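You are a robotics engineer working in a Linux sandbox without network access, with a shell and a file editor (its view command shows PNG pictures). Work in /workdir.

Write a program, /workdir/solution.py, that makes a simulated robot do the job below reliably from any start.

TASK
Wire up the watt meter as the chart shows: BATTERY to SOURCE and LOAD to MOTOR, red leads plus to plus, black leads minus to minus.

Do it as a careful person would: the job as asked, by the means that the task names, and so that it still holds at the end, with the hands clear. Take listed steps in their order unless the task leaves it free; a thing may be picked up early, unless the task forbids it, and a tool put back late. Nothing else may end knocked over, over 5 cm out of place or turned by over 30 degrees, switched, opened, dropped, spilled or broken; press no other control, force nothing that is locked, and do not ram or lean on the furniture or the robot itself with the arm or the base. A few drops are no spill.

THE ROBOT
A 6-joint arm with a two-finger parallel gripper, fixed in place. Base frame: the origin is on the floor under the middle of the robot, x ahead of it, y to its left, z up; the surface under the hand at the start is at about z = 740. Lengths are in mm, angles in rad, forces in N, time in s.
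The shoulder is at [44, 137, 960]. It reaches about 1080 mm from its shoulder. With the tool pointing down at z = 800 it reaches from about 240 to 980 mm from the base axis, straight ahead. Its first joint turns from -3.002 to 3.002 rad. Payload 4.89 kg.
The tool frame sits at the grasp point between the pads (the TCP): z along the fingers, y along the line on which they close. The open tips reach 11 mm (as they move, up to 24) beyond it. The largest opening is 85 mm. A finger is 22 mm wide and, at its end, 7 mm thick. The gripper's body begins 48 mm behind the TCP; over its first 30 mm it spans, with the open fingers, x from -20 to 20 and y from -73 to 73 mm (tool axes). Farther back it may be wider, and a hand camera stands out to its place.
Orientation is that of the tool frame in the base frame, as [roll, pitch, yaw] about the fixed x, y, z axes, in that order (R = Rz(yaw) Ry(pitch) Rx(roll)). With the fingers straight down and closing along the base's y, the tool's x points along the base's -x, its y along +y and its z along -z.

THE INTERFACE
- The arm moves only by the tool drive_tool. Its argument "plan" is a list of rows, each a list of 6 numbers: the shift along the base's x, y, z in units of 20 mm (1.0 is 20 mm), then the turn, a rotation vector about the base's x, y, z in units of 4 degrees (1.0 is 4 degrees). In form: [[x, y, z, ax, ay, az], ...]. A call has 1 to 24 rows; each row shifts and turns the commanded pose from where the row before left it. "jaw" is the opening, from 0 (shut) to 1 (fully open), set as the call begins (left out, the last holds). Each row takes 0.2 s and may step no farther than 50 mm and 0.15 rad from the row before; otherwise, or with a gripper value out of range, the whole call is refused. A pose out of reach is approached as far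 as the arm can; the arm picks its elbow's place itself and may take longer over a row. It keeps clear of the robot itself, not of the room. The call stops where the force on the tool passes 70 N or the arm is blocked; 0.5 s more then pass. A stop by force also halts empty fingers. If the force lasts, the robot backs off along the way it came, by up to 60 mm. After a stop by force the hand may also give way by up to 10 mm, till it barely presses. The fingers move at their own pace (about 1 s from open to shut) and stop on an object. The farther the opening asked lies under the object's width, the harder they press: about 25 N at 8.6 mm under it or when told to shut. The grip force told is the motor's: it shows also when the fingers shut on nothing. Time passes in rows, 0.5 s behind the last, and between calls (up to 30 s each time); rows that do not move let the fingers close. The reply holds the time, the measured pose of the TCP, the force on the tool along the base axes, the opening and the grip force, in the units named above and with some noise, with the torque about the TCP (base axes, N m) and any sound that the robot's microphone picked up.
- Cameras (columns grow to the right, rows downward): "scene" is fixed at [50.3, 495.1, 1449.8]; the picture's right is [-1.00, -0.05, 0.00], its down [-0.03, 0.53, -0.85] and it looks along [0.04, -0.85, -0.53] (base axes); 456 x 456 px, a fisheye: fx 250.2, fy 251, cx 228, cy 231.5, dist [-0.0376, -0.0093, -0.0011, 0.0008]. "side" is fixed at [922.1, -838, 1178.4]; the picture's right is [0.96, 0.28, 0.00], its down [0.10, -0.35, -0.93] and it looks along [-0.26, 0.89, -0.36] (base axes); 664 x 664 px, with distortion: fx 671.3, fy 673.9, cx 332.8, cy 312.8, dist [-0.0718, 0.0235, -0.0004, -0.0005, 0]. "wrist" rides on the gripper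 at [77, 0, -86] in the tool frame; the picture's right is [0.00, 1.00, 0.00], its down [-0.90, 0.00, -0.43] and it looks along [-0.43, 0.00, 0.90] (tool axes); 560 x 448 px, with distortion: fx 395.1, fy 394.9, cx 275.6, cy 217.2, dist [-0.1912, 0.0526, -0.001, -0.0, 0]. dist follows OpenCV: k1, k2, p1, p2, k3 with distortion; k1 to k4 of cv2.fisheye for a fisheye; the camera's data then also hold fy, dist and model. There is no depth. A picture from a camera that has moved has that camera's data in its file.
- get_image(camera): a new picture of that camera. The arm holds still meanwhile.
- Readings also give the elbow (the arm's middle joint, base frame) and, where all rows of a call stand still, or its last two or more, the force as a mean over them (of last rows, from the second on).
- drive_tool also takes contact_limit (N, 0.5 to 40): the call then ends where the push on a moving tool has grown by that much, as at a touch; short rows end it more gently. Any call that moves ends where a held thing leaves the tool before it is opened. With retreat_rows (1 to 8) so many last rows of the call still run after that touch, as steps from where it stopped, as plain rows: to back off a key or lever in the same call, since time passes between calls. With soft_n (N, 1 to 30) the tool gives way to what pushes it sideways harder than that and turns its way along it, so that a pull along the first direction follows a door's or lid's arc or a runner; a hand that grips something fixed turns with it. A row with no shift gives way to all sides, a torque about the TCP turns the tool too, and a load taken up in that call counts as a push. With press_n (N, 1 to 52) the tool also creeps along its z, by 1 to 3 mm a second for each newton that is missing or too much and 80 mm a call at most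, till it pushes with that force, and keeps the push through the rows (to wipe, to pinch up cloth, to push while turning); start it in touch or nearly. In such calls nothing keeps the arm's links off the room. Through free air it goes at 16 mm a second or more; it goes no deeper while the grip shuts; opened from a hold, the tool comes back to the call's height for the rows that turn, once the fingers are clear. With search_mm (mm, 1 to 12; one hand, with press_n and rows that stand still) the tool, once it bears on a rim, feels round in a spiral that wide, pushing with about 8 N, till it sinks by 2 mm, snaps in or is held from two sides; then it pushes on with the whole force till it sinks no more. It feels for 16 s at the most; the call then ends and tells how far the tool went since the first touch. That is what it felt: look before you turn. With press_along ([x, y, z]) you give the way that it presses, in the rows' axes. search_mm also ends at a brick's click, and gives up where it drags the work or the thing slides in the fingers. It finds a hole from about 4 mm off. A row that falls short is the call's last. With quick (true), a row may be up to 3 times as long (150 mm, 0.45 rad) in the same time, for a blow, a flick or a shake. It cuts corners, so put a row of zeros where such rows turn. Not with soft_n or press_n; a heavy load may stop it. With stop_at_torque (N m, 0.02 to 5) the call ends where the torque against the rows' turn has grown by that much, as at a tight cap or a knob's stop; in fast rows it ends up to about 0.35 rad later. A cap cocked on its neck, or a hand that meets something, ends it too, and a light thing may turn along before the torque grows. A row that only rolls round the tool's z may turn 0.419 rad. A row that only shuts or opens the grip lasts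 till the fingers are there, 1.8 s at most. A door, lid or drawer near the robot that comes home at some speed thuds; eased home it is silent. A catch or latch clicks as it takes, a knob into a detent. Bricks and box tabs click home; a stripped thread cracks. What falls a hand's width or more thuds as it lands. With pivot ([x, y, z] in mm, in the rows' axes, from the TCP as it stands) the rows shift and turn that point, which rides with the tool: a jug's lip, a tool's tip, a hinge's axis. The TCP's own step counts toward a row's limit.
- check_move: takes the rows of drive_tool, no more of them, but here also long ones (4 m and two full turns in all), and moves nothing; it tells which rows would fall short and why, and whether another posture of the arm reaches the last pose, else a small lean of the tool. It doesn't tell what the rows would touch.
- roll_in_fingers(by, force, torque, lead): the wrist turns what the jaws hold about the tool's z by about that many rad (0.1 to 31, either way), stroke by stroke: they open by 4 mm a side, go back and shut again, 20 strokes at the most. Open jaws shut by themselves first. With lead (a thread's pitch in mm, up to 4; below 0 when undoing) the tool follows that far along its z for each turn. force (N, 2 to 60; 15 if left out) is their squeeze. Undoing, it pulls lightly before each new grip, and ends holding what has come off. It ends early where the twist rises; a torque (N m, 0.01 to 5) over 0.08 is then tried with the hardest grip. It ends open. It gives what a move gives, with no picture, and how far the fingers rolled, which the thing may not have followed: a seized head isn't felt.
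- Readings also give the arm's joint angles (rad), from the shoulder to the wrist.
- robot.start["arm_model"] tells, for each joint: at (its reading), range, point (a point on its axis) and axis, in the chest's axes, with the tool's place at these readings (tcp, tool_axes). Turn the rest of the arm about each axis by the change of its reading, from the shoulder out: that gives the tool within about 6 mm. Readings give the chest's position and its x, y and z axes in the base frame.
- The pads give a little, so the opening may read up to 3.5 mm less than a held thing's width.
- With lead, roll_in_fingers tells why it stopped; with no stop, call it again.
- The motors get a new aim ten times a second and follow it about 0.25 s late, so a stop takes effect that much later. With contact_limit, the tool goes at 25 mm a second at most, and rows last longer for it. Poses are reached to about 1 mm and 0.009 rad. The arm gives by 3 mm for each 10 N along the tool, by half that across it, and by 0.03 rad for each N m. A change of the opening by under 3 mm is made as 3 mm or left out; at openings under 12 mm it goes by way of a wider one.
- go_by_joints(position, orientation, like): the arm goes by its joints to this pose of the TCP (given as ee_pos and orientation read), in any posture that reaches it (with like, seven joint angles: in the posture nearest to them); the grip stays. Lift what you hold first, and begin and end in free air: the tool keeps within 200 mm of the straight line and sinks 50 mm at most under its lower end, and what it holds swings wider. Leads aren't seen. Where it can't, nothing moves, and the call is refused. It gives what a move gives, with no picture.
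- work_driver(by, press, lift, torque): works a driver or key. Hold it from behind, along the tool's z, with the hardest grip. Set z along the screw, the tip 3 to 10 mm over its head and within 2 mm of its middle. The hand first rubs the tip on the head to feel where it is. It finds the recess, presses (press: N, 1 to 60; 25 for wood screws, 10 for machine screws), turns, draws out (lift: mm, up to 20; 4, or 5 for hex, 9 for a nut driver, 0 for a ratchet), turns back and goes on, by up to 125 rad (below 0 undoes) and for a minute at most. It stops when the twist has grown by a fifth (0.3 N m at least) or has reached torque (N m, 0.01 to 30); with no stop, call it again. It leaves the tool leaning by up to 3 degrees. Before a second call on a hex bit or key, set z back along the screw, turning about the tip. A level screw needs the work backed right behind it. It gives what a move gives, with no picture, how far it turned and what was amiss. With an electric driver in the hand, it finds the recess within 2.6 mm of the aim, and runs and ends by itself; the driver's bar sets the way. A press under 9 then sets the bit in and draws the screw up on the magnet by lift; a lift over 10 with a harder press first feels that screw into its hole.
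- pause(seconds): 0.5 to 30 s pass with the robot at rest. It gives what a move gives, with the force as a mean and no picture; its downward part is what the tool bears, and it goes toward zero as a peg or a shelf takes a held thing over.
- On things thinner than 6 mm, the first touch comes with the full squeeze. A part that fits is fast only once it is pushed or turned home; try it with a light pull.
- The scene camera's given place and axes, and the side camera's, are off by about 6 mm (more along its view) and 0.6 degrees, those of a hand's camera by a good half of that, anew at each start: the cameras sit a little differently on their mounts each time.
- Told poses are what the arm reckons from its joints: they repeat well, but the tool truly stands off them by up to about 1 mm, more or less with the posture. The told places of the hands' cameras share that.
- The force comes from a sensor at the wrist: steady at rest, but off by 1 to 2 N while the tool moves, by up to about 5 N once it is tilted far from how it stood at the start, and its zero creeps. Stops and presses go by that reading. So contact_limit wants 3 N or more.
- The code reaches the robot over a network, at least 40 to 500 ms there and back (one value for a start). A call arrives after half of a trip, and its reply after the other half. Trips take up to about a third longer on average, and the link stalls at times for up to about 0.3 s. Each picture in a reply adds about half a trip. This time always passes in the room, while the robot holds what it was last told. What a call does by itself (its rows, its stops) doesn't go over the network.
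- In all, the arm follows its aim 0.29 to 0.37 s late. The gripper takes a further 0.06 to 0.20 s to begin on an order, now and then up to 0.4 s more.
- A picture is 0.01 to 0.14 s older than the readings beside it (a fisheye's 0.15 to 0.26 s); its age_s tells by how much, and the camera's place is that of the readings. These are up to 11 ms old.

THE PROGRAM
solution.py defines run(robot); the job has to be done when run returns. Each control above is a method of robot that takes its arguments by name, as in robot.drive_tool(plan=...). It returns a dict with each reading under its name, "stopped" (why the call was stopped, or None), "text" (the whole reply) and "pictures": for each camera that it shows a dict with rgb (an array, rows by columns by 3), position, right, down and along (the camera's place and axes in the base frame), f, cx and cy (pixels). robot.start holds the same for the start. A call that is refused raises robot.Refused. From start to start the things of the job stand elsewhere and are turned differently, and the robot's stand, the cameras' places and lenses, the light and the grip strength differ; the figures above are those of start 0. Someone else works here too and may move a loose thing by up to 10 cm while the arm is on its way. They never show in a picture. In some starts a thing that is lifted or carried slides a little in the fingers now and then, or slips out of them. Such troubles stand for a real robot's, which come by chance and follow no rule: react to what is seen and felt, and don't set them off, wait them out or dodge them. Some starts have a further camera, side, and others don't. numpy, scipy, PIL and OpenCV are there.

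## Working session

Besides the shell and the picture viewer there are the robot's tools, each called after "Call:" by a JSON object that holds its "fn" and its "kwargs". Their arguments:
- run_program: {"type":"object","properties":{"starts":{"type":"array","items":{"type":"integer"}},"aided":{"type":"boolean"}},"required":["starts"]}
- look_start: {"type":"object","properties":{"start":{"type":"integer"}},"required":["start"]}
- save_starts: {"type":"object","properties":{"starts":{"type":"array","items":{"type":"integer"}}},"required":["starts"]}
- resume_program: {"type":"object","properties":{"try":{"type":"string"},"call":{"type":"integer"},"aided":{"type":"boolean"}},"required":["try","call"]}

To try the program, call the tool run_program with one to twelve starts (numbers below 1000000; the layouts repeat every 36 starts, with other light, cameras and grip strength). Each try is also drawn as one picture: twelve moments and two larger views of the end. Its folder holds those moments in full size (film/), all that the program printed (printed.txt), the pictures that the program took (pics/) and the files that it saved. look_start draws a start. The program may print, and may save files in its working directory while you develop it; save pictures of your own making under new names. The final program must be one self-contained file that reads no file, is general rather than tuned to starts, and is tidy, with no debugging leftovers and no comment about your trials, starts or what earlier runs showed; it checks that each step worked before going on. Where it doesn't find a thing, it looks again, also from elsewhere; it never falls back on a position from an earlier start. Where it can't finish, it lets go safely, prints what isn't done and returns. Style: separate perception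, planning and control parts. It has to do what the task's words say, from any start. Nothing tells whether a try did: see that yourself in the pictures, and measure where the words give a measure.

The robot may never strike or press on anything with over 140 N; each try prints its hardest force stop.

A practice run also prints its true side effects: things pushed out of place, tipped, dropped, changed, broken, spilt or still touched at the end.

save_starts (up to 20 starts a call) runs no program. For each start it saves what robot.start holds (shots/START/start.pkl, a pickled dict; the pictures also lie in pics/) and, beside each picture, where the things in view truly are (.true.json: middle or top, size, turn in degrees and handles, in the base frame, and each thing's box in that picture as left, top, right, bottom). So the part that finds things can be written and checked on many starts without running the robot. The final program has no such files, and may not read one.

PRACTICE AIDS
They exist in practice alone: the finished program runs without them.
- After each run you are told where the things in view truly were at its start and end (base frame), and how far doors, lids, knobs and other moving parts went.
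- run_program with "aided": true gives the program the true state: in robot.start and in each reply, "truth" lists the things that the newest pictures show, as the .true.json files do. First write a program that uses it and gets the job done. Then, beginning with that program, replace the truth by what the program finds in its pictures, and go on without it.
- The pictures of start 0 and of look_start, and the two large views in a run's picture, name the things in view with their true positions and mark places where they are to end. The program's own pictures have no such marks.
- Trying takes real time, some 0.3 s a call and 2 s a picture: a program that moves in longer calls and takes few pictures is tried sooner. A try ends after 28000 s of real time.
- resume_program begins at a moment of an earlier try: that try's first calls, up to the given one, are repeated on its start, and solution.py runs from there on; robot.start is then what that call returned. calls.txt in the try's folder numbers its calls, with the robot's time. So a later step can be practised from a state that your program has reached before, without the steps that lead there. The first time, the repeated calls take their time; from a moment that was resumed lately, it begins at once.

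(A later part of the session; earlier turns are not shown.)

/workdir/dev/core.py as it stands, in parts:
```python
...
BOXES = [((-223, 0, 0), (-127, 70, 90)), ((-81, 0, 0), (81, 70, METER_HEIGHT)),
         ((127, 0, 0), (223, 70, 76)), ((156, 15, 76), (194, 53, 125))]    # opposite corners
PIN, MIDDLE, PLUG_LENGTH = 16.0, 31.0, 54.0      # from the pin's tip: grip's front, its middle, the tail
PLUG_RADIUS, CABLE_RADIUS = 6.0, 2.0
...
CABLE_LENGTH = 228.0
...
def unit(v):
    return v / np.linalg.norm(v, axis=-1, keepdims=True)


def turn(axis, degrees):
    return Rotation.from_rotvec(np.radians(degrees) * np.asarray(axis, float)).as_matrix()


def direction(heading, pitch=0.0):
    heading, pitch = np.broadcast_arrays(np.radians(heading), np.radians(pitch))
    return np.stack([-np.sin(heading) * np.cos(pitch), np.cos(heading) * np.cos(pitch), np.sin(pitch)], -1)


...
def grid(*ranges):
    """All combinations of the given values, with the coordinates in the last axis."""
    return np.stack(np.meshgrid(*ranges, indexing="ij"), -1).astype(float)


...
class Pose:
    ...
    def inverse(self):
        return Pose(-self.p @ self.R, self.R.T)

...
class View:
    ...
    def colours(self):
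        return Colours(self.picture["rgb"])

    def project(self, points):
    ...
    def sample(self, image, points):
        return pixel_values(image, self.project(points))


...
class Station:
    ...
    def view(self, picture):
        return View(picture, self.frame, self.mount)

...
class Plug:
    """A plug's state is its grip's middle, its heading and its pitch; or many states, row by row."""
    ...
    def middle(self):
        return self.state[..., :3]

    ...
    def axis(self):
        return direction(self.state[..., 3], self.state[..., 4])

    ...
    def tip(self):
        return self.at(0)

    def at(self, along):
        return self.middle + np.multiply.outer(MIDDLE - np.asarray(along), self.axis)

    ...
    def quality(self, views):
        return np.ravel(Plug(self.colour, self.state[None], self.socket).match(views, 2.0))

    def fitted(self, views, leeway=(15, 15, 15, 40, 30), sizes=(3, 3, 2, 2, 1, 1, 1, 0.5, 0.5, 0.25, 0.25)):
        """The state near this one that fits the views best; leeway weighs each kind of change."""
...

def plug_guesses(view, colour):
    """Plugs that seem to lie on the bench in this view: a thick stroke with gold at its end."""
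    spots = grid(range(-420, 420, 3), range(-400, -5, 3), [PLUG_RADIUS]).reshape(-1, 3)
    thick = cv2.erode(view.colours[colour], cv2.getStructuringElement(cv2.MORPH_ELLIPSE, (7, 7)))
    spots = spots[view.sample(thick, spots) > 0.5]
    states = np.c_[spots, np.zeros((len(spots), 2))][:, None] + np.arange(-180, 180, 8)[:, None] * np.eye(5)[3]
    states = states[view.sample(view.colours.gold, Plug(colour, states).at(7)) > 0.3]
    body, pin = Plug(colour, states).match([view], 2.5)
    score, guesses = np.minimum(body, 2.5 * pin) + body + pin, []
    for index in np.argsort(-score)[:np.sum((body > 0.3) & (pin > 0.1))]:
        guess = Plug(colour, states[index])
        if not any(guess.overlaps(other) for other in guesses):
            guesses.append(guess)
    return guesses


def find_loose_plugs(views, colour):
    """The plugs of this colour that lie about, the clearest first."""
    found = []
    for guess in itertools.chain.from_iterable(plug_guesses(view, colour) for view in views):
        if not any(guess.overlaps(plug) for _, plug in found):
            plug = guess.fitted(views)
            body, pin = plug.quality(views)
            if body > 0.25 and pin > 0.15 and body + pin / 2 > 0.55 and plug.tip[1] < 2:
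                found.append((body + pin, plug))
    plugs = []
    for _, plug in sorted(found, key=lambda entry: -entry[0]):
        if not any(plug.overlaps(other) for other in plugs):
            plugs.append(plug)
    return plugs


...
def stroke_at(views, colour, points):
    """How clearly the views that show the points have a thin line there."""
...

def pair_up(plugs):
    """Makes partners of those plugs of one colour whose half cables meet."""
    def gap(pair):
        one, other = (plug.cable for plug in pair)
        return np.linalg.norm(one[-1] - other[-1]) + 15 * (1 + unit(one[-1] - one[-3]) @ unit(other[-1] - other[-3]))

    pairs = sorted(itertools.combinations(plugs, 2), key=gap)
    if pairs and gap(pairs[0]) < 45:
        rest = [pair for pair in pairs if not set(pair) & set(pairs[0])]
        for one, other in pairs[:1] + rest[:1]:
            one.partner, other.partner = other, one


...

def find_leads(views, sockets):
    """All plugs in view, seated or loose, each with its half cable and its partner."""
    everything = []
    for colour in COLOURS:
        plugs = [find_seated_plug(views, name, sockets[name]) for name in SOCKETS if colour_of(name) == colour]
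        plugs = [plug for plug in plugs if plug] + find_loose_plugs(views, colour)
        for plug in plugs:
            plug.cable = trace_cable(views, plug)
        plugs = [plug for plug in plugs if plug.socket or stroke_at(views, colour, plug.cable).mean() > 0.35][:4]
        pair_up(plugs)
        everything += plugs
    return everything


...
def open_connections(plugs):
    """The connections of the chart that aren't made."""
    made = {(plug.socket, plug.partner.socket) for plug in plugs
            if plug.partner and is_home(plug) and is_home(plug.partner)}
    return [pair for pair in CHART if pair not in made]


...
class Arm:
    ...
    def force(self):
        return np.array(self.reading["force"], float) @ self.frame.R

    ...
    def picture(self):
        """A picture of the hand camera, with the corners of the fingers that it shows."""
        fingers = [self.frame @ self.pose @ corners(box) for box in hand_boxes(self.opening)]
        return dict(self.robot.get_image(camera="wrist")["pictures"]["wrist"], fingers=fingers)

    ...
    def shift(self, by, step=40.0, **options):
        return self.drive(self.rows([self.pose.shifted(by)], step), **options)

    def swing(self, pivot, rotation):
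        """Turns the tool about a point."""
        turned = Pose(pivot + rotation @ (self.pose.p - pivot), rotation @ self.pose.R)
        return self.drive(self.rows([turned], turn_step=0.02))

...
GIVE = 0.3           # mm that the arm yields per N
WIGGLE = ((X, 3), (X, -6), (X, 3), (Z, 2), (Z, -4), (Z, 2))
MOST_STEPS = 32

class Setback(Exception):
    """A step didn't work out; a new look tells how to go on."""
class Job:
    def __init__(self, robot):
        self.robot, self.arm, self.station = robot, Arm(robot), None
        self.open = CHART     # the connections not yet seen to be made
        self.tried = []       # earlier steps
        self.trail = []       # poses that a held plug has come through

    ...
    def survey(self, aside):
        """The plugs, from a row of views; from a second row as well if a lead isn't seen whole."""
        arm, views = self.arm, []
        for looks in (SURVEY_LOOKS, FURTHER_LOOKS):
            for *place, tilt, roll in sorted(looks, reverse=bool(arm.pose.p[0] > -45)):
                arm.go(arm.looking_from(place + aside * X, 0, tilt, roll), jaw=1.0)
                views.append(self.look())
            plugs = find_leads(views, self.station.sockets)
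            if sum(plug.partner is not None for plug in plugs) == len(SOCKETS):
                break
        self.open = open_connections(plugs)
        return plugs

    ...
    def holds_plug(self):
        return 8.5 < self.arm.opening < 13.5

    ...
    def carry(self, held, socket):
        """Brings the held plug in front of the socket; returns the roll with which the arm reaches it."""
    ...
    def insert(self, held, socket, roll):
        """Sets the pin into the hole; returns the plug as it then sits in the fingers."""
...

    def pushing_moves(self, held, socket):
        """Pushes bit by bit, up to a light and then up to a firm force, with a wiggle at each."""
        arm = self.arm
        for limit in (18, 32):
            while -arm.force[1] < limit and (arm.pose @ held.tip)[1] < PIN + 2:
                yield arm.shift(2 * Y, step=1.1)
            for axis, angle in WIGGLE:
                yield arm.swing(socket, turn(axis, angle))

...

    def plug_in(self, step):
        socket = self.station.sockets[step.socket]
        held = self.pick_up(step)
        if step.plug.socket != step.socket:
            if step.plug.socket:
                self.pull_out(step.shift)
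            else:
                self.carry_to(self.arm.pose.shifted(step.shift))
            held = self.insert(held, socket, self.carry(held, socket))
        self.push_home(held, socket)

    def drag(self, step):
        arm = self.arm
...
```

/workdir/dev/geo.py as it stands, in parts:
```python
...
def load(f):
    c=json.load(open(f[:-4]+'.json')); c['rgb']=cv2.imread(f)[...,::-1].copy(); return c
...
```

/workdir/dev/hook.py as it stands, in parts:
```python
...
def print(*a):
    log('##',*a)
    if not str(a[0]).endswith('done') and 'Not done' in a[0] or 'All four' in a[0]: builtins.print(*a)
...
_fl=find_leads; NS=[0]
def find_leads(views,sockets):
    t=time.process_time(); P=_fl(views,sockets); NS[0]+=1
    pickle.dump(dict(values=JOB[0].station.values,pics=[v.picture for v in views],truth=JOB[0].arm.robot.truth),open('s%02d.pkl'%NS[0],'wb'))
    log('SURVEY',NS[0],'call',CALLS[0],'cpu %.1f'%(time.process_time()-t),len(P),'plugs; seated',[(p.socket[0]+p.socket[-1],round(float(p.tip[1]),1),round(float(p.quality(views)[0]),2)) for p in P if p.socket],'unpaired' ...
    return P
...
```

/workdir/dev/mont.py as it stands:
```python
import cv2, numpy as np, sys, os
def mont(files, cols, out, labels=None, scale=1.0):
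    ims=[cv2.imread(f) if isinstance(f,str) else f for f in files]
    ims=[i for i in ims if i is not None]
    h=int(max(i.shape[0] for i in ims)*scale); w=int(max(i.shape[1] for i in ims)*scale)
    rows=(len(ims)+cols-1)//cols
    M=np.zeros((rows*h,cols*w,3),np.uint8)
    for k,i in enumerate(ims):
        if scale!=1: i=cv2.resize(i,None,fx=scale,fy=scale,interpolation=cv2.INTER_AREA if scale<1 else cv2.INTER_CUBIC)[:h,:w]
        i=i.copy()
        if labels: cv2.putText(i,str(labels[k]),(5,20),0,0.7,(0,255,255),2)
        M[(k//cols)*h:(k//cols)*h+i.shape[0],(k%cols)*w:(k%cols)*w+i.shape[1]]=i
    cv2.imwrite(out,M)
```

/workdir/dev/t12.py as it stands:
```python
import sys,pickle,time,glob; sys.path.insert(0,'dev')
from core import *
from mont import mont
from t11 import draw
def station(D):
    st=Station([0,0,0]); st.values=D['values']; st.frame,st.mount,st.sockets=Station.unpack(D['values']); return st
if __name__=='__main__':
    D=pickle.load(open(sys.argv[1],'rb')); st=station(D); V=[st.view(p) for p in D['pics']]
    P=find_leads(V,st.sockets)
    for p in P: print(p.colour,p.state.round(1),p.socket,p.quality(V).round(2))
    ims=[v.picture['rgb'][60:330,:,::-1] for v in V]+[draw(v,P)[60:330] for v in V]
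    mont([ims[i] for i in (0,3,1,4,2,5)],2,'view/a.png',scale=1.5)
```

```bash
cd /workdir; cat > dev/t21.py <<'E'
import sys,pickle,glob,os,time; sys.path.insert(0,'dev')
from core import *
cv2.setNumThreads(1)
from t12 import station
def bendset(rings):
    B=[(0,0)]
    for r,n in rings: B+=[(r*np.cos(a),r*np.sin(a)) for a in np.arange(n)*2*np.pi/n]
    return np.array(B)
def make(rings=((5,4),(10,8),(16,12),(23,12),(31,16),(40,16),(50,16)),w=45,zc=400,beam=150,steps=16,soft=0):
    B=bendset(rings); ang=np.linalg.norm(B,axis=1); T=B/np.maximum(ang,1e-9)[:,None]*np.tan(np.radians(ang))[:,None]
    pen=(ang/w)**2/(1+soft*ang/w)
    def trace(views,plug):
        step=CABLE_LENGTH/2/steps
        paths,ways,scores=plug.at([PLUG_LENGTH])[None],-plug.axis[None],np.zeros(1)
        for _ in range(steps):
            side=unit(np.cross(ways,Z)+1e-6)
            ways=unit(ways[:,None]+T@np.stack([side,np.cross(side,ways)],1))
            start=paths[:,-1:]
            ways[...,2]=np.maximum(ways[...,2],(CABLE_RADIUS-start[...,2])/step); ways=unit(ways)
            end=start+step*ways
            scores=scores[:,None]+stroke_at(views,plug.colour,np.stack([(start+end)/2,end])).mean(0)-pen-end[...,2]/zc
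            end,ways,scores=end.reshape(-1,3),ways.reshape(-1,3),scores.ravel()
            order=np.argsort(-scores)[:8*beam]
            cells=np.c_[end[order]/(1.5,1.5,3),ways[order]*(5,5,2)].round()
            keep=order[np.sort(np.unique(cells,axis=0,return_index=True)[1])[:beam]]
            paths,ways,scores=np.hstack([paths[keep//len(B)],end[keep,None]]),ways[keep],scores[keep]
        return paths[0]
    return trace
VAR={'old':trace_cable,'a':make(),'b':make(soft=0.7),'c':make(soft=0.7,beam=300),'d':make(w=35,soft=1.0),'e':make(soft=0.7,zc=250)}
def gap(one,other): return np.linalg.norm(one[-1]-other[-1])+15*(1+unit(one[-1]-one[-3])@unit(other[-1]-other[-3]))
if __name__=='__main__':
    name=sys.argv[1]; tr=VAR[name]; res=[]; t0=time.process_time()
    for c in sorted(glob.glob('dev/cache/0*.pkl')):
        C=pickle.load(open(c,'rb')); D=pickle.load(open(C['f'],'rb'))
        if len(D['pics'])>3 and len(sys.argv)<3: continue
        st=station(D); V=[st.view(p) for p in D['pics']]; out=[]
        for colour,state,socket,q,ti in C['plugs']:
            p=Plug(colour,state,socket); cab=tr(V,p); out.append((colour,state,socket,q,ti,cab,stroke_at(V,colour,cab)))
        res.append((C['f'],C['n'],out))
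    pickle.dump(res,open('dev/cache/res_%s.pkl'%name,'wb')); print(name,len(res),time.process_time()-t0)
E
cat > dev/t22.py <<'E'
import sys,pickle; sys.path.insert(0,'dev')
from t21 import *
np.set_printoptions(suppress=True,precision=2,linewidth=200)
for name in sys.argv[1:]:
    if name=='-v': continue
    R=pickle.load(open('dev/cache/res_%s.pkl'%name,'rb')); tg=[];wg=[];sup=[];fs=[];bad=[]
    for f,n,out in R:
        for o in out: (sup if o[4] is not None else fs).append(o[6].mean())
        if n!=8: continue
        for a,b in itertools.combinations(out,2):
            if a[0]!=b[0] or a[4] is None or b[4] is None or a[4]==b[4]: continue
            g=gap(a[5],b[5]); s=min(a[6].mean(),b[6].mean())
            if a[4]//2==b[4]//2:
                tg.append(g)
                if g>45: bad.append(('miss',f[5:-4],a[0],round(g),round(float(s),2)))
            else:
                wg.append(g)
                if g<45: bad.append(('WRONG',f[5:-4],a[0],round(g),round(float(s),2)))
    tg,wg,sup,fs=map(np.array,(tg,wg,sup,fs))
    print(name,'true gap pct',np.percentile(tg,[50,90,95,99]),'>25:',(tg>25).sum(),'>45:',(tg>45).sum(),'of',len(tg),'| wrong <45:',(wg<45).sum(),'<25:',(wg<25).sum(),'| support low',np.sort(sup)[:12],'false',len(fs),np.sort(fs)[-5:])
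    if '-v' in sys.argv:
        for b in bad: print('   ',b)
E
export OMP_NUM_THREADS=1 OPENBLAS_NUM_THREADS=1; (timeout 560 python3 dev/t21.py old & timeout 560 python3 dev/t21.py b; wait); python3 dev/t22.py old b -v
```

```text
old 412 190.55670502799998
b 412 259.525281367
old true gap pct [  6.17  15.22  25.36 148.21] >25: 83 >45: 60 of 1640 | wrong <45: 0 <25: 0 | support low [0.05 0.06 0.06 0.06 0.06 0.11 0.14 0.14 0.15 0.15 0.15 0.15] false 20 [0.58 0.58 0.59 0.59 0.6 ]
    ('miss', '015_start8/s06', 'black', 59, 0.44)
    ('miss', '016_start16/s01', 'red', 65, 0.61)
    ('miss', '016_start16/s02', 'red', 85, 0.6)
    ('miss', '016_start16/s03', 'red', 85, 0.61)
    ('miss', '016_start16/s04', 'red', 71, 0.61)
    ('miss', '016_start16/s05', 'red', 83, 0.6)
    ('miss', '016_start16/s06', 'red', 81, 0.6)
    ('miss', '016_start16/s07', 'red', 85, 0.61)
    ('miss', '016_start23/s11', 'black', 168, 0.11)
    ('miss', '016_start25/s01', 'black', 57, 0.54)
    ('miss', '016_start25/s04', 'black', 50, 0.53)
    ('miss', '016_start25/s06', 'black', 50, 0.54)
    ('miss', '017_start18/s13', 'black', 116, 0.6)
    ('miss', '017_start18/s14', 'black', 116, 0.6)
    ('miss', '017_start26/s04', 'black', 114, 0.33)
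    ('miss', '017_start26/s05', 'black', 93, 0.57)
    ('miss', '017_start26/s06', 'red', 147, 0.28)
    ('miss', '017_start26/s06', 'black', 46, 0.51)
    ('miss', '017_start26/s07', 'red', 149, 0.27)
    ('miss', '017_start26/s07', 'black', 125, 0.25)
    ('miss', '017_start26/s08', 'red', 148, 0.27)
    ('miss', '017_start26/s08', 'black', 146, 0.15)
    ('miss', '017_start26/s09', 'red', 147, 0.27)
    ('miss', '017_start26/s09', 'black', 148, 0.16)
    ('miss', '017_start26/s09', 'black', 46, 0.52)
    ('miss', '017_start26/s11', 'red', 148, 0.27)
    ('miss', '017_start26/s11', 'black', 148, 0.06)
    ('miss', '017_start26/s11', 'black', 141, 0.15)
    ('miss', '017_start26/s13', 'red', 147, 0.28)
    ('miss', '017_start26/s13', 'black', 137, 0.06)
    ('miss', '017_start26/s13', 'black', 48, 0.5)
    ('miss', '017_start26/s15', 'red', 146, 0.27)
    ('miss', '017_start26/s15', 'black', 167, 0.06)
    ('miss', '017_start26/s15', 'black', 139, 0.15)
    ('miss', '017_start26/s17', 'red', 144, 0.27)
    ('miss', '017_start26/s17', 'black', 171, 0.05)
    ('miss', '017_start26/s17', 'black', 157, 0.15)
    ('miss', '017_start26/s19', 'red', 149, 0.42)
    ('miss', '017_start26/s19', 'black', 172, 0.06)
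    ('miss', '017_start26/s19', 'black', 165, 0.15)
    ('miss', '017_start27/s09', 'red', 146, 0.15)
    ('miss', '017_start27/s10', 'red', 135, 0.15)
    ('miss', '017_start27/s11', 'red', 144, 0.15)
    ('miss', '017_start27/s12', 'red', 149, 0.15)
    ('miss', '017_start31/s04', 'black', 119, 0.61)
    ('miss', '017_start31/s05', 'black', 117, 0.63)
    ('miss', '017_start31/s06', 'black', 122, 0.6)
    ('miss', '017_start31/s07', 'black', 119, 0.62)
    ('miss', '017_start31/s08', 'black', 107, 0.63)
    ('miss', '017_start31/s09', 'black', 114, 0.62)
    ('miss', '017_start31/s10', 'black', 115, 0.61)
    ('miss', '017_start33/s04', 'black', 57, 0.41)
    ('miss', '017_start33/s05', 'black', 231, 0.17)
    ('miss', '017_start33/s06', 'black', 233, 0.16)
    ('miss', '017_start33/s07', 'black', 233, 0.17)
    ('miss', '017_start33/s08', 'black', 231, 0.17)
    ('miss', '017_start33/s10', 'black', 55, 0.38)
    ('miss', '017_start33/s11', 'black', 63, 0.38)
    ('miss', '017_start33/s16', 'red', 155, 0.22)
    ('miss', '017_start35/s19', 'black', 106, 0.23)
b true gap pct [  6.13  22.33  46.17 108.97] >25: 151 >45: 89 of 1640 | wrong <45: 1 <25: 0 | support low [0.06 0.17 0.17 0.19 0.2  0.44 0.46 0.47 0.47 0.48 0.52 0.52] false 20 [0.59 0.59 0.59 0.59 0.59]
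    ('miss', '014_start20/s11', 'black', 50, 0.68)
    ('miss', '015_start12/s09', 'black', 57, 0.81)
    ('miss', '015_start13/s07', 'black', 45, 0.8)
    ('miss', '015_start13/s10', 'black', 46, 0.81)
    ('miss', '015_start13/s11', 'black', 47, 0.8)
    ('miss', '015_start14/s06', 'black', 57, 0.71)
    ('miss', '015_start14/s11', 'black', 56, 0.64)
    ('miss', '015_start15/s07', 'black', 51, 0.86)
    ('miss', '015_start15/s08', 'black', 48, 0.87)
    ('miss', '015_start15/s09', 'black', 51, 0.87)
    ('miss', '015_start5/s07', 'black', 51, 0.78)
    ('miss', '015_start5/s10', 'black', 45, 0.79)
    ('miss', '015_start8/s06', 'black', 90, 0.74)
    ('miss', '016_start16/s01', 'red', 68, 0.61)
    ('miss', '016_start16/s02', 'red', 89, 0.61)
    ('miss', '016_start16/s03', 'red', 87, 0.61)
    ('miss', '016_start16/s04', 'red', 79, 0.61)
    ('miss', '016_start16/s05', 'red', 74, 0.6)
    ('miss', '016_start16/s06', 'red', 73, 0.6)
    ('miss', '016_start16/s07', 'red', 78, 0.61)
    ('miss', '016_start16/s08', 'black', 80, 0.87)
    ('miss', '016_start18/s24', 'black', 94, 0.65)
    ('miss', '016_start19/s02', 'red', 51, 0.78)
    ('miss', '016_start19/s03', 'red', 47, 0.79)
    ('miss', '016_start19/s04', 'red', 48, 0.78)
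    ('miss', '016_start19/s06', 'red', 56, 0.78)
    ('miss', '016_start19/s11', 'black', 46, 0.66)
    ('miss', '016_start19/s12', 'black', 46, 0.67)
    ('miss', '016_start19/s13', 'black', 49, 0.67)
    ('WRONG', '016_start23/s06', 'red', 45, 0.9)
    ('miss', '016_start23/s13', 'black', 59, 0.8)
    ('miss', '016_start23/s14', 'black', 52, 0.78)
    ('miss', '016_start25/s01', 'black', 59, 0.55)
    ('miss', '016_start25/s04', 'black', 49, 0.54)
    ('miss', '016_start25/s06', 'black', 52, 0.53)
    ('miss', '016_start25/s08', 'black', 87, 0.68)
    ('miss', '017_start18/s10', 'black', 99, 0.7)
    ('miss', '017_start18/s13', 'black', 97, 0.68)
    ('miss', '017_start18/s13', 'black', 113, 0.59)
    ('miss', '017_start18/s14', 'black', 99, 0.69)
    ('miss', '017_start18/s14', 'black', 115, 0.6)
    ('miss', '017_start18/s15', 'black', 100, 0.7)
    ('miss', '017_start18/s16', 'black', 69, 0.7)
    ('miss', '017_start18/s17', 'black', 64, 0.71)
    ('miss', '017_start18/s19', 'black', 67, 0.7)
    ('miss', '017_start26/s04', 'black', 111, 0.82)
    ('miss', '017_start26/s05', 'black', 52, 0.84)
    ('miss', '017_start26/s06', 'black', 66, 0.56)
    ('miss', '017_start26/s08', 'black', 65, 0.56)
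    ('miss', '017_start26/s09', 'black', 112, 0.66)
    ('miss', '017_start26/s09', 'black', 92, 0.57)
    ('miss', '017_start26/s11', 'black', 105, 0.46)
    ('miss', '017_start26/s11', 'black', 71, 0.56)
    ('miss', '017_start26/s13', 'black', 119, 0.47)
    ('miss', '017_start26/s13', 'black', 47, 0.53)
    ('miss', '017_start26/s15', 'black', 111, 0.44)
    ('miss', '017_start26/s15', 'black', 65, 0.56)
    ('miss', '017_start26/s17', 'black', 113, 0.47)
    ('miss', '017_start26/s17', 'black', 53, 0.52)
    ('miss', '017_start26/s19', 'black', 225, 0.06)
    ('miss', '017_start26/s19', 'black', 89, 0.57)
    ('miss', '017_start27/s06', 'red', 48, 0.78)
    ('miss', '017_start27/s09', 'red', 147, 0.61)
    ('miss', '017_start27/s10', 'red', 149, 0.83)
    ('miss', '017_start27/s11', 'red', 129, 0.86)
    ('miss', '017_start27/s12', 'red', 129, 0.81)
    ('miss', '017_start33/s04', 'black', 76, 0.57)
    ('miss', '017_start33/s05', 'red', 45, 0.81)
    ('miss', '017_start33/s05', 'black', 229, 0.17)
    ('miss', '017_start33/s06', 'black', 224, 0.2)
    ('miss', '017_start33/s07', 'black', 228, 0.19)
    ('miss', '017_start33/s08', 'black', 231, 0.17)
    ('miss', '017_start33/s09', 'black', 45, 0.73)
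    ('miss', '017_start33/s11', 'black', 98, 0.59)
    ('miss', '017_start33/s12', 'black', 46, 0.74)
    ('miss', '017_start33/s14', 'black', 49, 0.73)
    ('miss', '017_start33/s16', 'red', 68, 0.81)
    ('miss', '017_start34/s10', 'black', 54, 0.82)
    ('miss', '017_start34/s12', 'black', 49, 0.83)
    ('miss', '017_start34/s14', 'black', 46, 0.83)
    ('miss', '017_start34/s15', 'black', 47, 0.84)
    ('miss', '017_start34/s17', 'black', 49, 0.82)
    ('miss', '017_start34/s18', 'black', 54, 0.83)
    ('miss', '017_start35/s06', 'black', 51, 0.65)
    ('miss', '017_start35/s15', 'red', 81, 0.87)
    ('miss', '017_start35/s17', 'red', 80, 0.86)
    ('miss', '017_start35/s18', 'red', 85, 0.88)
    ('miss', '017_start35/s18', 'black', 62, 0.69)
    ('miss', '017_start35/s19', 'red', 83, 0.88)
    ('miss', '017_start35/s19', 'black', 137, 0.48)
```

```bash
cd /workdir; python3 - <<'E'
import re
s=open('dev/t21.py').read()
s=s.replace("def make(rings=","def make(wz=None,rings=").replace("pen=(ang/w)**2/(1+soft*ang/w)","pen=((B/(w,wz or w))**2).sum(1)/(1+soft*ang/w)")
s=s.replace("VAR={","VAR={'f':make(wz=30),'g':make(wz=22,w=40),'h':make(wz=30,zc=250),")
open('dev/t21.py','w').write(s)
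E
export OMP_NUM_THREADS=1 OPENBLAS_NUM_THREADS=1; (timeout 560 python3 dev/t21.py f & timeout 560 python3 dev/t21.py g; wait); python3 dev/t22.py old f g
```

```text
g 412 262.632611046
f 412 263.59909421599997
old true gap pct [  6.17  15.22  25.36 148.21] >25: 83 >45: 60 of 1640 | wrong <45: 0 <25: 0 | support low [0.05 0.06 0.06 0.06 0.06 0.11 0.14 0.14 0.15 0.15 0.15 0.15] false 20 [0.58 0.58 0.59 0.59 0.6 ]
f true gap pct [  5.7   12.98  22.94 146.  ] >25: 79 >45: 58 of 1640 | wrong <45: 1 <25: 0 | support low [0.05 0.06 0.06 0.06 0.06 0.11 0.14 0.15 0.15 0.15 0.15 0.15] false 20 [0.57 0.57 0.59 0.59 0.59]
g true gap pct [  6.06  13.39  26.04 144.39] >25: 88 >45: 64 of 1640 | wrong <45: 0 <25: 0 | support low [0.05 0.06 0.06 0.06 0.06 0.1  0.14 0.15 0.15 0.15 0.15 0.15] false 20 [0.56 0.57 0.58 0.58 0.58]
```

```bash
cd /workdir; cat > dev/t23.py <<'E'
import pickle,sys
A,B,thr,o=sys.argv[1],sys.argv[2],float(sys.argv[3]),sys.argv[4]
RA=pickle.load(open(f'dev/cache/res_{A}.pkl','rb')); RB=pickle.load(open(f'dev/cache/res_{B}.pkl','rb')); n=0
for ra,rb in zip(RA,RB):
    for i,(a,b) in enumerate(zip(ra[2],rb[2])):
        if a[6].mean()<thr and b[6].mean()>a[6].mean()+0.1: ra[2][i]=b; n+=1
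print('replaced',n); pickle.dump(RA,open(f'dev/cache/res_{o}.pkl','wb'))
E
python3 dev/t23.py f b 0.6 fb; python3 dev/t23.py old b 0.6 ob;  python3 dev/t22.py ob;  python3 dev/t22.py fb -v | cut -c1-300
```

```text
replaced 46
replaced 46
ob true gap pct [  6.09  14.91  21.08 107.68] >25: 74 >45: 52 of 1640 | wrong <45: 0 <25: 0 | support low [0.06 0.16 0.17 0.17 0.17 0.44 0.46 0.47 0.47 0.48 0.5  0.51] false 20 [0.58 0.58 0.59 0.59 0.6 ]
fb true gap pct [  5.67  12.7   19.09 107.32] >25: 69 >45: 51 of 1640 | wrong <45: 1 <25: 0 | support low [0.06 0.17 0.17 0.18 0.2  0.44 0.46 0.47 0.47 0.48 0.51 0.52] false 20 [0.57 0.57 0.59 0.59 0.59]
    ('miss', '014_start0/s11', 'black', 70, 0.71)
    ('miss', '015_start14/s11', 'black', 56, 0.64)
    ('miss', '015_start8/s06', 'black', 78, 0.73)
    ('miss', '016_start16/s01', 'red', 82, 0.61)
    ('miss', '016_start16/s02', 'red', 84, 0.6)
    ('miss', '016_start16/s03', 'red', 79, 0.6)
    ('miss', '016_start16/s04', 'red', 78, 0.6)
    ('miss', '016_start16/s05', 'red', 82, 0.6)
    ('miss', '016_start16/s06', 'red', 78, 0.6)
    ('miss', '016_start16/s07', 'red', 78, 0.61)
    ('WRONG', '016_start23/s06', 'red', 45, 0.89)
    ('miss', '016_start25/s01', 'black', 57, 0.55)
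    ('miss', '016_start25/s04', 'black', 48, 0.53)
    ('miss', '016_start25/s06', 'black', 53, 0.53)
    ('miss', '017_start18/s13', 'black', 112, 0.59)
    ('miss', '017_start18/s14', 'black', 114, 0.59)
    ('miss', '017_start18/s16', 'black', 69, 0.7)
    ('miss', '017_start18/s17', 'black', 64, 0.71)
    ('miss', '017_start26/s04', 'black', 52, 0.82)
    ('miss', '017_start26/s05', 'black', 51, 0.84)
    ('miss', '017_start26/s06', 'black', 73, 0.56)
    ('miss', '017_start26/s07', 'black', 45, 0.52)
    ('miss', '017_start26/s08', 'black', 48, 0.51)
    ('miss', '017_start26/s09', 'black', 109, 0.61)
    ('miss', '017_start26/s09', 'black', 66, 0.57)
    ('miss', '017_start26/s11', 'black', 105, 0.46)
    ('miss', '017_start26/s11', 'black', 69, 0.56)
    ('miss', '017_start26/s13', 'black', 119, 0.47)
    ('miss', '017_start26/s13', 'black', 48, 0.52)
    ('miss', '017_start26/s15', 'black', 111, 0.44)
    ('miss', '017_start26/s15', 'black', 67, 0.56)
    ('miss', '017_start26/s17', 'black', 113, 0.47)
    ('miss', '017_start26/s17', 'black', 52, 0.52)
    ('miss', '017_start26/s19', 'black', 234, 0.06)
    ('miss', '017_start27/s09', 'red', 93, 0.61)
    ('miss', '017_start27/s10', 'red', 59, 0.83)
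    ('miss', '017_start27/s11', 'red', 59, 0.86)
    ('miss', '017_start27/s12', 'red', 58, 0.81)
    ('miss', '017_start31/s04', 'black', 117, 0.62)
    ('miss', '017_start31/s05', 'black', 116, 0.62)
    ('miss', '017_start31/s07', 'black', 117, 0.62)
    ('miss', '017_start31/s08', 'black', 120, 0.64)
    ('miss', '017_start31/s09', 'black', 74, 0.6)
    ('miss', '017_start31/s10', 'black', 112, 0.63)
    ('miss', '017_start33/s04', 'black', 73, 0.56)
    ('miss', '017_start33/s05', 'black', 232, 0.17)
    ('miss', '017_start33/s06', 'black', 224, 0.2)
    ('miss', '017_start33/s07', 'black', 233, 0.18)
    ('miss', '017_start33/s08', 'black', 231, 0.17)
    ('miss', '017_start33/s16', 'red', 68, 0.81)
    ('miss', '017_start35/s18', 'black', 62, 0.69)
    ('miss', '017_start35/s19', 'black', 139, 0.48)
```

```bash
cd /workdir; python3 - <<'E'
import pickle,numpy as np
np.set_printoptions(suppress=True,precision=2,linewidth=200)
R=pickle.load(open('dev/cache/res_old.pkl','rb'))
for f,n,out in R:
    for o in out:
        if o[4] is None: print('FALSE',f[5:-4],n,len(out),o[0],o[1],o[2],o[3],'%.2f'%o[6].mean())
        elif o[6].mean()<0.4 and not o[2]: print('weak ',f[5:-4],n,len(out),o[0],o[1],o[2],o[3],'%.2f'%o[6].mean())
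Q=np.array([o[3] for f,n,out in R for o in out if o[4] is not None and not o[2]]); print(np.percentile(Q,[0,1,5,25,50],axis=0))
print('missing',[(f[5:-4],8-len({o[4] for o in out if o[4] is not None})) for f,n,out in R if n==8 and len({o[4] for o in out if o[4] is not None})<8])
E
```

```text
FALSE 014_start0/s01 8 9 black [ 295.75 -138.57    2.5   -21.88   -6.88] None [0.35 0.42] 0.43
FALSE 014_start0/s05 8 9 black [ 296.26 -137.79    1.75  -23.12   -8.12] None [0.35 0.42] 0.40
FALSE 014_start0/s06 8 9 black [ 296.06 -139.05    1.75  -21.25   -6.25] None [0.35 0.41] 0.44
FALSE 014_start0/s07 8 9 black [ 296.07 -138.42    1.75  -25.    -10.  ] None [0.35 0.4 ] 0.44
FALSE 014_start0/s08 8 9 black [ 296.81 -137.8     0.75  -24.38  -10.  ] None [0.36 0.39] 0.42
FALSE 014_start1/s01 8 9 black [ 295.69 -138.02    2.75  -23.12   -8.75] None [0.36 0.38] 0.45
FALSE 014_start1/s04 8 9 black [ 369.25 -172.75    7.75 -168.12  -19.38] None [0.4  0.32] 0.43
FALSE 014_start1/s05 8 9 black [ 336.97 -237.63    6.      4.88   21.25] None [0.33 0.47] 0.15
FALSE 014_start1/s06 8 9 black [ 373.   -174.75    2.25 -180.     -2.5 ] None [0.38 0.36] 0.11
FALSE 014_start1/s07 8 9 black [ 296.56 -140.73    0.25  -16.88    0.62] None [0.32 0.47] 0.40
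FALSE 014_start1/s09 8 9 black [ 295.7  -137.86    2.25  -24.38  -10.  ] None [0.36 0.44] 0.40
FALSE 016_start16/s07 8 9 black [265.51 -41.2   -3.5    4.    -3.75] None [0.58 0.17] 0.59
FALSE 016_start16/s09 8 9 black [264.26 -36.51  -1.5    7.12   4.38] None [0.58 0.21] 0.58
FALSE 016_start23/s01 8 9 black [ 294.04 -140.35    3.5   -18.75   -5.  ] None [0.33 0.46] 0.42
weak  016_start23/s11 8 8 black [  2.94 -52.56  10.25  19.38  -3.75] None [0.55 0.83] 0.11
FALSE 017_start18/s12 8 8 black [264.54 -47.73  -2.25   6.5    6.25] None [0.39 0.53] 0.58
FALSE 017_start18/s13 8 10 black [264.21 -53.77  -1.25   7.75   5.62] None [0.45 0.41] 0.60
FALSE 017_start18/s15 8 8 black [264.36 -40.25  -1.     3.38   4.38] None [0.4  0.56] 0.59
FALSE 017_start26/s02 8 9 black [-143.38  -79.14    7.    173.25   -1.88] None [0.29 0.9 ] 0.09
FALSE 017_start31/s02 8 9 black [  62.    -52.      4.5  -176.88   -0.62] None [0.33 0.9 ] 0.24
FALSE 017_start32/s02 8 9 red [ -84.51  -93.4     6.5  -155.38   -0.62] None [0.41 0.9 ] 0.03
weak  017_start33/s05 8 9 black [  73.31  -38.55    5.   -172.      6.25] None [0.44 0.42] 0.17
weak  017_start33/s06 8 9 black [  73.56  -38.52    4.25 -172.62    7.5 ] None [0.44 0.41] 0.16
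weak  017_start33/s07 8 9 black [  73.74  -37.99    3.75 -172.      6.25] None [0.42 0.43] 0.17
weak  017_start33/s08 8 9 black [  73.51  -38.65    4.75 -172.12    7.5 ] None [0.45 0.43] 0.17
[[0.27 0.27]
 [0.49 0.42]
 [0.58 0.6 ]
 [0.66 0.76]
 [0.91 0.84]]
missing [('016_start18/s05', 1), ('017_start18/s05', 1), ('017_start18/s07', 1), ('017_start18/s12', 1), ('017_start18/s15', 1), ('017_start32/s11', 1), ('017_start32/s13', 1), ('017_start32/s15', 1), ('017_start35/s07', 1), ('017_start35/s09', 1), ('017_start35/s11', 1), ('017_start35/s13', 1), ('017_start35/s15', 1)]
```

```bash
cd /workdir; python3 - <<'E'
import pickle,numpy as np
np.set_printoptions(suppress=True,precision=2,linewidth=200)
R=pickle.load(open('dev/cache/res_old.pkl','rb'))
Z=np.array([o[1][2] for f,n,out in R for o in out if o[4] is not None and not o[2]]); print(np.sort(Z)[:30],len(Z))
S=sorted([(round(float(o[3][0]+o[3][1]/2),2),o[3],f[5:-4],o[1]) for f,n,out in R for o in out if o[4] is not None and not o[2]],key=lambda t:t[0])
for s in S[:16]: print(s)
E
python3 dev/t17.py -240 280 runs/017_start18/s05.pkl runs/017_start18/s12.pkl runs/017_start35/s07.pkl runs/017_start33/s05.pkl >/dev/null; python3 - <<'E'
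import cv2; im=cv2.imread('/workdir/view/a.png'); print(im.shape); h=im.shape[0]//2
import numpy as np
if im.shape[0]>im.shape[1]: cv2.imwrite('/workdir/view/a.png',np.hstack([im[:h],im[h:]]))
E
```

```text
[1.5  2.   2.25 2.5  2.5  2.5  2.75 3.   3.   3.   3.25 3.25 3.25 3.25 3.5  3.5  3.5  3.5  3.5  3.5  3.5  3.5  3.5  3.5  3.5  3.5  3.5  3.5  3.75 3.75] 1564
(0.57, array([0.27, 0.6 ]), '017_start18/s13', array([252.73, -45.47,   4.5 , -18.75,  -1.88]))
(0.62, array([0.34, 0.56]), '017_start18/s13', array([261.28, -49.48,   5.25,   9.62,  16.88]))
(0.63, array([0.42, 0.43]), '017_start33/s07', array([  73.74,  -37.99,    3.75, -172.  ,    6.25]))
(0.64, array([0.34, 0.59]), '017_start18/s14', array([260.69, -50.  ,   6.25,   9.  ,  15.  ]))
(0.64, array([0.44, 0.41]), '017_start33/s06', array([  73.56,  -38.52,    4.25, -172.62,    7.5 ]))
(0.65, array([0.44, 0.42]), '016_start18/s17', array([152.91, -31.74,   5.25,  -4.62,   3.75]))
(0.65, array([0.44, 0.42]), '017_start33/s05', array([  73.31,  -38.55,    5.  , -172.  ,    6.25]))
(0.66, array([0.43, 0.46]), '016_start18/s16', array([152.91, -31.74,   5.75,  -4.62,   3.75]))
(0.66, array([0.46, 0.41]), '016_start18/s20', array([169.57, -34.72,   6.75, -11.38,  -1.25]))
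(0.66, array([0.45, 0.43]), '017_start33/s08', array([  73.51,  -38.65,    4.75, -172.12,    7.5 ]))
(0.67, array([0.46, 0.43]), '016_start18/s18', array([170.67, -33.16,   2.5 , -10.75,  -1.88]))
(0.7, array([0.34, 0.71]), '014_start0/s07', array([ -38.34, -138.93,    5.25,  -44.  ,    5.62]))
(0.71, array([0.5 , 0.42]), '016_start18/s19', array([169.57, -34.72,   6.5 , -10.75,  -1.25]))
(0.73, array([0.32, 0.82]), '014_start0/s02', array([ -52.31, -125.58,    6.5 ,    7.12,   -5.  ]))
(0.74, array([0.55, 0.39]), '017_start33/s08', array([ 72.95, -41.67,   7.25,   2.12,  -9.38]))
(0.76, array([0.56, 0.41]), '016_start18/s23', array([167.34, -71.1 ,   4.25,  10.75,  -1.25]))
(1736, 867, 3)
```

View /workdir/view/a.png

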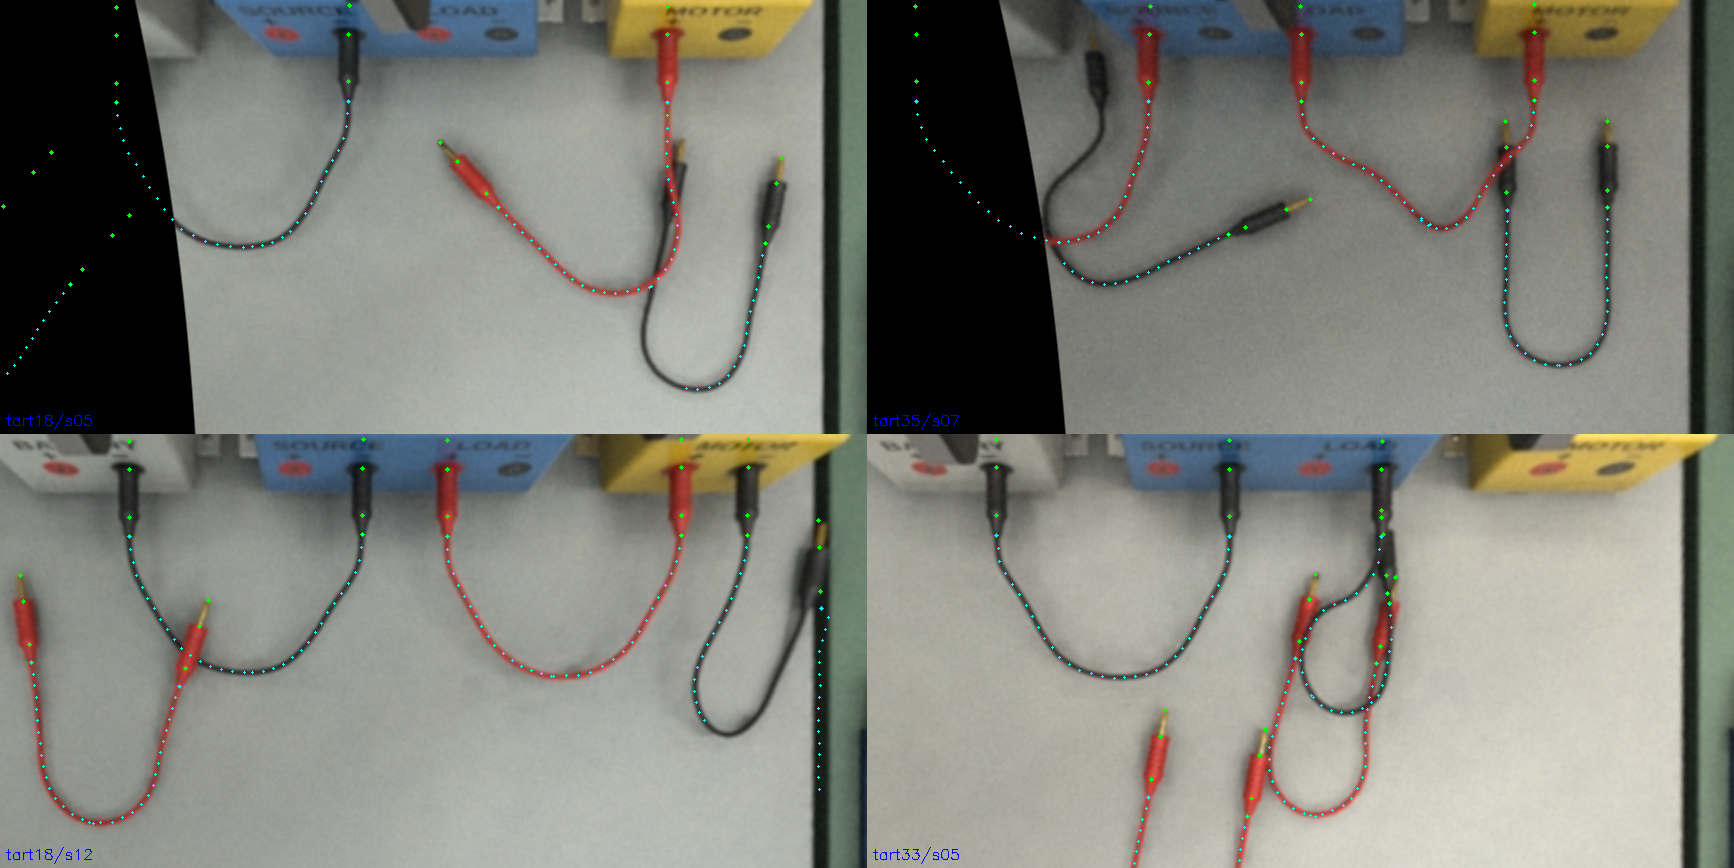

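```bash
cd /workdir; cp -r src src_v2; python3 - <<'E'
def sub(f,a,b):
    s=open(f).read(); assert s.count(a)==1,(f,a,s.count(a)); open(f,'w').write(s.replace(a,b))
f='src/30_plugs.py'
sub(f,'''def plug_guesses(view, colour):
    """Plugs that seem to lie on the bench in this view: a thick stroke with gold at its end."""
    spots = grid(range(-420, 420, 3), range(-400, -5, 3), [PLUG_RADIUS]).reshape(-1, 3)
    thick = cv2.erode(view.colours[colour], cv2.getStructuringElement(cv2.MORPH_ELLIPSE, (7, 7)))
    spots = spots[view.sample(thick, spots) > 0.5]
''','''def is_on_open_bench(points):
    """In front of the row of boxes, or beside it."""
    return (points[..., 1] < 2) | (np.abs(points[..., 0]) > BOXES[2][1][0])


def plug_guesses(view, colour):
    """Plugs that seem to lie on the bench in this view: a thick stroke with gold at its end."""
    spots = grid(range(-420, 420, 3), range(-400, 50, 3), [PLUG_RADIUS]).reshape(-1, 3)
    thick = cv2.erode(view.colours[colour], cv2.getStructuringElement(cv2.MORPH_ELLIPSE, (7, 7)))
    spots = spots[is_on_open_bench(spots + 7 * Y) & (view.sample(thick, spots) > 0.5)]
''')
sub(f,"body + pin / 2 > 0.55 and plug.tip[1] < 2:","body + pin / 2 > 0.6 and is_on_open_bench(plug.tip):")
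f='src/35_cables.py'
sub(f,'''def pair_up(plugs):
    """Makes partners of those plugs of one colour whose half cables meet."""
    def gap(pair):
        one, other = (plug.cable for plug in pair)
        return np.linalg.norm(one[-1] - other[-1]) + 15 * (1 + unit(one[-1] - one[-3]) @ unit(other[-1] - other[-3]))

    pairs = sorted(itertools.combinations(plugs, 2), key=gap)
    if pairs and gap(pairs[0]) < 45:
''','''def pair_up(plugs, joined):
    """Makes partners of those plugs of one colour whose half cables meet or whose sockets are known as joined."""
    def gap(pair):
        one, other = (plug.cable for plug in pair)
        seen = np.linalg.norm(one[-1] - other[-1]) + 15 * (1 + unit(one[-1] - one[-3]) @ unit(other[-1] - other[-3]))
        return min(seen, 30) if {plug.socket for plug in pair} in joined else seen

    pairs = sorted(itertools.combinations(plugs, 2), key=gap)
    if pairs and gap(pairs[0]) < 42:
''')
sub(f,'''def find_leads(views, sockets):
''','''def is_believable(views, plug):
    """Things that merely look like a plug have no cable, and their likeness is poor."""
    cable = stroke_at(views, plug.colour, plug.cable).mean()
    likeness = min(plug.quality(views))
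    return plug.socket or likeness > 0.5 or (cable > 0.35 and (likeness > 0.4 or plug.middle[2] > 3.2))


def find_leads(views, sockets, joined):
''')
sub(f,'''        plugs = [plug for plug in plugs if plug.socket or stroke_at(views, colour, plug.cable).mean() > 0.35][:4]
        pair_up(plugs)
''','''        plugs = [plug for plug in plugs if is_believable(views, plug)][:4]
        pair_up(plugs, joined)
''')
f='src/60_job.py'
sub(f,"WIGGLE = ((X, 3), (X, -6), (X, 3), (Z, 2), (Z, -4), (Z, 2))\n","LIGHT_PUSH, FIRM_PUSH = 17.0, 32.0\n")
sub(f,'''        self.tried = []       # earlier steps
''','''        self.joined = []      # pairs of sockets that were last given or seen with the two ends of one lead
        self.tried = []       # earlier steps
''')
sub(f,'''            plugs = find_leads(views, self.station.sockets)
''','''            plugs = find_leads(views, self.station.sockets, self.joined)
''')
sub(f,'''        self.open = open_connections(plugs)
''','''        self.joined = [{plug.socket, plug.partner.socket} for plug in plugs
                       if plug.partner and plug.socket and plug.partner.socket]
        self.open = open_connections(plugs)
''')
s=open(f).read(); a=s.index("    def pushing_moves"); b=s.index("    def plug_in")
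s=s[:a]+'''    def push(self, held, limit):
        """Pushes bit by bit up to the limit; a plug that has snapped in is only pushed to its stop."""
        arm = self.arm
        while -arm.force[1] < (LIGHT_PUSH if arm.snapped else limit) and (arm.pose @ held.tip)[1] < PIN + 3:
            if not (self.holds_plug() and arm.shift(2 * Y, step=1.1)):
                break

    def wiggle(self, socket):
        for axis, angle in ((X, 3), (Z, 2)):
            if self.holds_plug() and not self.arm.snapped:
                for part in (1, -2, 1):
                    self.arm.swing(socket, turn(axis, part * angle))

    def push_home(self, held, socket):
        arm = self.arm
        self.push(held, LIGHT_PUSH)
        for _ in range(2):
            if not arm.snapped:
                self.wiggle(socket)
                self.push(held, FIRM_PUSH)
        arm.shift(GIVE * min(arm.force[1], 0) * Y)
        if not arm.snapped:
            raise Setback("the plug hasn't snapped in")

'''+s[b:]
open(f,'w').write(s)
sub(f,'''            held = self.insert(held, socket, self.carry(held, socket))
''','''            held = self.insert(held, socket, self.carry(held, socket))
            if step.plug.partner.socket:
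                self.joined.append({step.socket, step.plug.partner.socket})
''')
sub('dev/hook.py',"def find_leads(views,sockets):\n    t=time.process_time(); P=_fl(views,sockets)","def find_leads(views,sockets,joined):\n    t=time.process_time(); P=_fl(views,sockets,joined)")
E
sed -i 's/find_leads(V,st.sockets)/find_leads(V,st.sockets,[])/' dev/t*.py; dev/build.sh dev/hook.py; awk 'length>120{print FILENAME": "FNR}' src/*.py
cat > dev/t24.py <<'E'
import sys,pickle,glob,os,time; sys.path.insert(0,'dev')
from core import *
cv2.setNumThreads(1)
from t12 import station
np.set_printoptions(suppress=True,precision=2,linewidth=200)
k=int(sys.argv[1]); n=0; t0=time.process_time()
for f in sorted(glob.glob(sys.argv[2]))[k::2]:
    D=pickle.load(open(f,'rb')); st=station(D); V=[st.view(p) for p in D['pics']]
    T=[(t['name'].split()[0],st.frame.inverse@t['centre']) for t in D['truth'] if 'plug' in t['name']]
    P=find_leads(V,st.sockets,[]); n+=1; idx={}
    for p in P:
        d=[np.linalg.norm(t-p.at(26)) if c==p.colour else 999 for c,t in T]; idx[p]=int(np.argmin(d)) if min(d)<10 else None
    msg=[]
    for p in P:
        if idx[p] is None: msg.append('FALSE %s %s %s'%(p.colour,p.state,p.quality(V)))
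        elif p.partner and idx[p.partner] is not None and len(T)==8 and idx[p]//2!=idx[p.partner]//2: msg.append('WRONG')
    if len(set(idx.values())-{None})<8: msg.append('missing %d'%(8-len(set(idx.values())-{None})))
    if msg: print(f[5:-4],len(V),msg,flush=True)
print(n,(time.process_time()-t0)/n)
E
export OMP_NUM_THREADS=1 OPENBLAS_NUM_THREADS=1; (timeout 570 python3 dev/t24.py 0 'runs/01[4-7]_*/s[0-9]*.pkl' > /tmp/o0 & timeout 570 python3 dev/t24.py 1 'runs/01[4-7]_*/s[0-9]*.pkl' >/tmp/o1; wait); sort /tmp/o0 /tmp/o1
```

```text
016_start18/s05 3 ['missing 1']
016_start18/s06 6 ['missing 1']
017_start18/s05 3 ['missing 1']
017_start18/s06 6 ['missing 1']
017_start18/s07 3 ['missing 1']
017_start18/s08 6 ['missing 1']
017_start18/s12 3 ['missing 1']
017_start18/s15 3 ['missing 1']
017_start35/s07 3 ['missing 1']
017_start35/s08 6 ['missing 1']
017_start35/s09 3 ['missing 1']
017_start35/s10 6 ['missing 1']
017_start35/s11 3 ['missing 1']
017_start35/s12 6 ['missing 1']
017_start35/s13 3 ['missing 1']
017_start35/s14 6 ['missing 1']
017_start35/s15 3 ['missing 1']
017_start35/s16 6 ['missing 1']
215 1.5627279172790696
215 1.715127209116279
```

```bash
cd /workdir; cat > dev/t25.py <<'E'
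import sys,pickle; sys.path.insert(0,'dev')
from core import *
from t12 import station
from mont import mont
np.set_printoptions(suppress=True,precision=2,linewidth=200)
ims=[]
for f in sys.argv[1:]:
    D=pickle.load(open(f,'rb')); st=station(D); V=[st.view(p) for p in D['pics']]
    T=[(t['name'].split()[0],st.frame.inverse@t['centre'],t) for t in D['truth'] if 'plug' in t['name']]
    P=find_leads(V,st.sockets,[])
    for c,t,e in T:
        if not any(p.colour==c and np.linalg.norm(t-p.at(26))<10 for p in P):
            print(f,c,t)
            for v in V:
                for g in plug_guesses(v,c):
                    if np.linalg.norm(g.middle-t)<25:
                        p=g.fitted(V); print('   guess',g.state,g.quality([v]),'->',p.state,p.quality(V))
                u=v.project(t).round().astype(int); im=np.pad(v.picture['rgb'],((45,45),(45,45),(0,0)))[u[1]:u[1]+90,u[0]:u[0]+90,::-1]
                ims.append(cv2.resize(im,(270,270),interpolation=cv2.INTER_CUBIC) if im.shape[:2]==(90,90) else np.zeros((270,270,3),np.uint8))
            best=max((Plug(c,np.r_[t-5*direction(h),h,0]).fitted(V) for h in range(-60,61,20)),key=lambda p:p.quality(V).sum()); print('  best',best.state,best.quality(V),[best.quality([v]) for v in V])
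mont(ims,6,'view/a.png')
E
python3 dev/t25.py runs/017_start35/s08.pkl runs/017_start18/s06.pkl runs/016_start18/s06.pkl
```

```text
runs/017_start35/s08.pkl black [-104.81   -9.9     8.98]
   guess [-102.  -16.    6.   20.    0.] [0.48 0.6 ] -> [-104.01  -14.87   10.75   13.75  -15.62] [0.63 0.55]
   guess [-105.  -13.    6.   12.    0.] [0.58 0.33] -> [-103.9   -14.56   10.5    13.88  -15.62] [0.63 0.55]
   guess [-105.  -16.    6.   12.    0.] [0.43 0.42] -> [-103.99  -14.76   10.75   13.88  -15.62] [0.63 0.55]
   guess [-102.  -16.    6.   20.    0.] [0.43 0.38] -> [-104.01  -14.87   10.75   13.75  -15.62] [0.63 0.55]
  best [-104.06  -14.4    10.48   13.75  -16.25] [0.63 0.55] [array([0.6 , 0.65]), array([0.62, 0.62]), array([0.61, 0.64]), array([0., 0.]), array([0.64, 0.17]), array([0.59, 0.47])]
runs/017_start18/s06.pkl black [164.94 -75.48   5.97]
  best [165.53 -80.22   5.47 -11.25  -3.12] [0.49 0.57] [array([0.57, 0.79]), array([0.34, 0.  ]), array([0., 0.]), array([0., 0.]), array([0.29, 0.  ]), array([0.55, 0.81])]
runs/016_start18/s06.pkl black [164.99 -75.47   5.96]
  best [165.8  -80.56   4.96 -10.62  -0.62] [0.5  0.58] [array([0.57, 0.75]), array([0.39, 0.06]), array([0., 0.]), array([0., 0.]), array([0.25, 0.  ]), array([0.56, 0.82])]
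```

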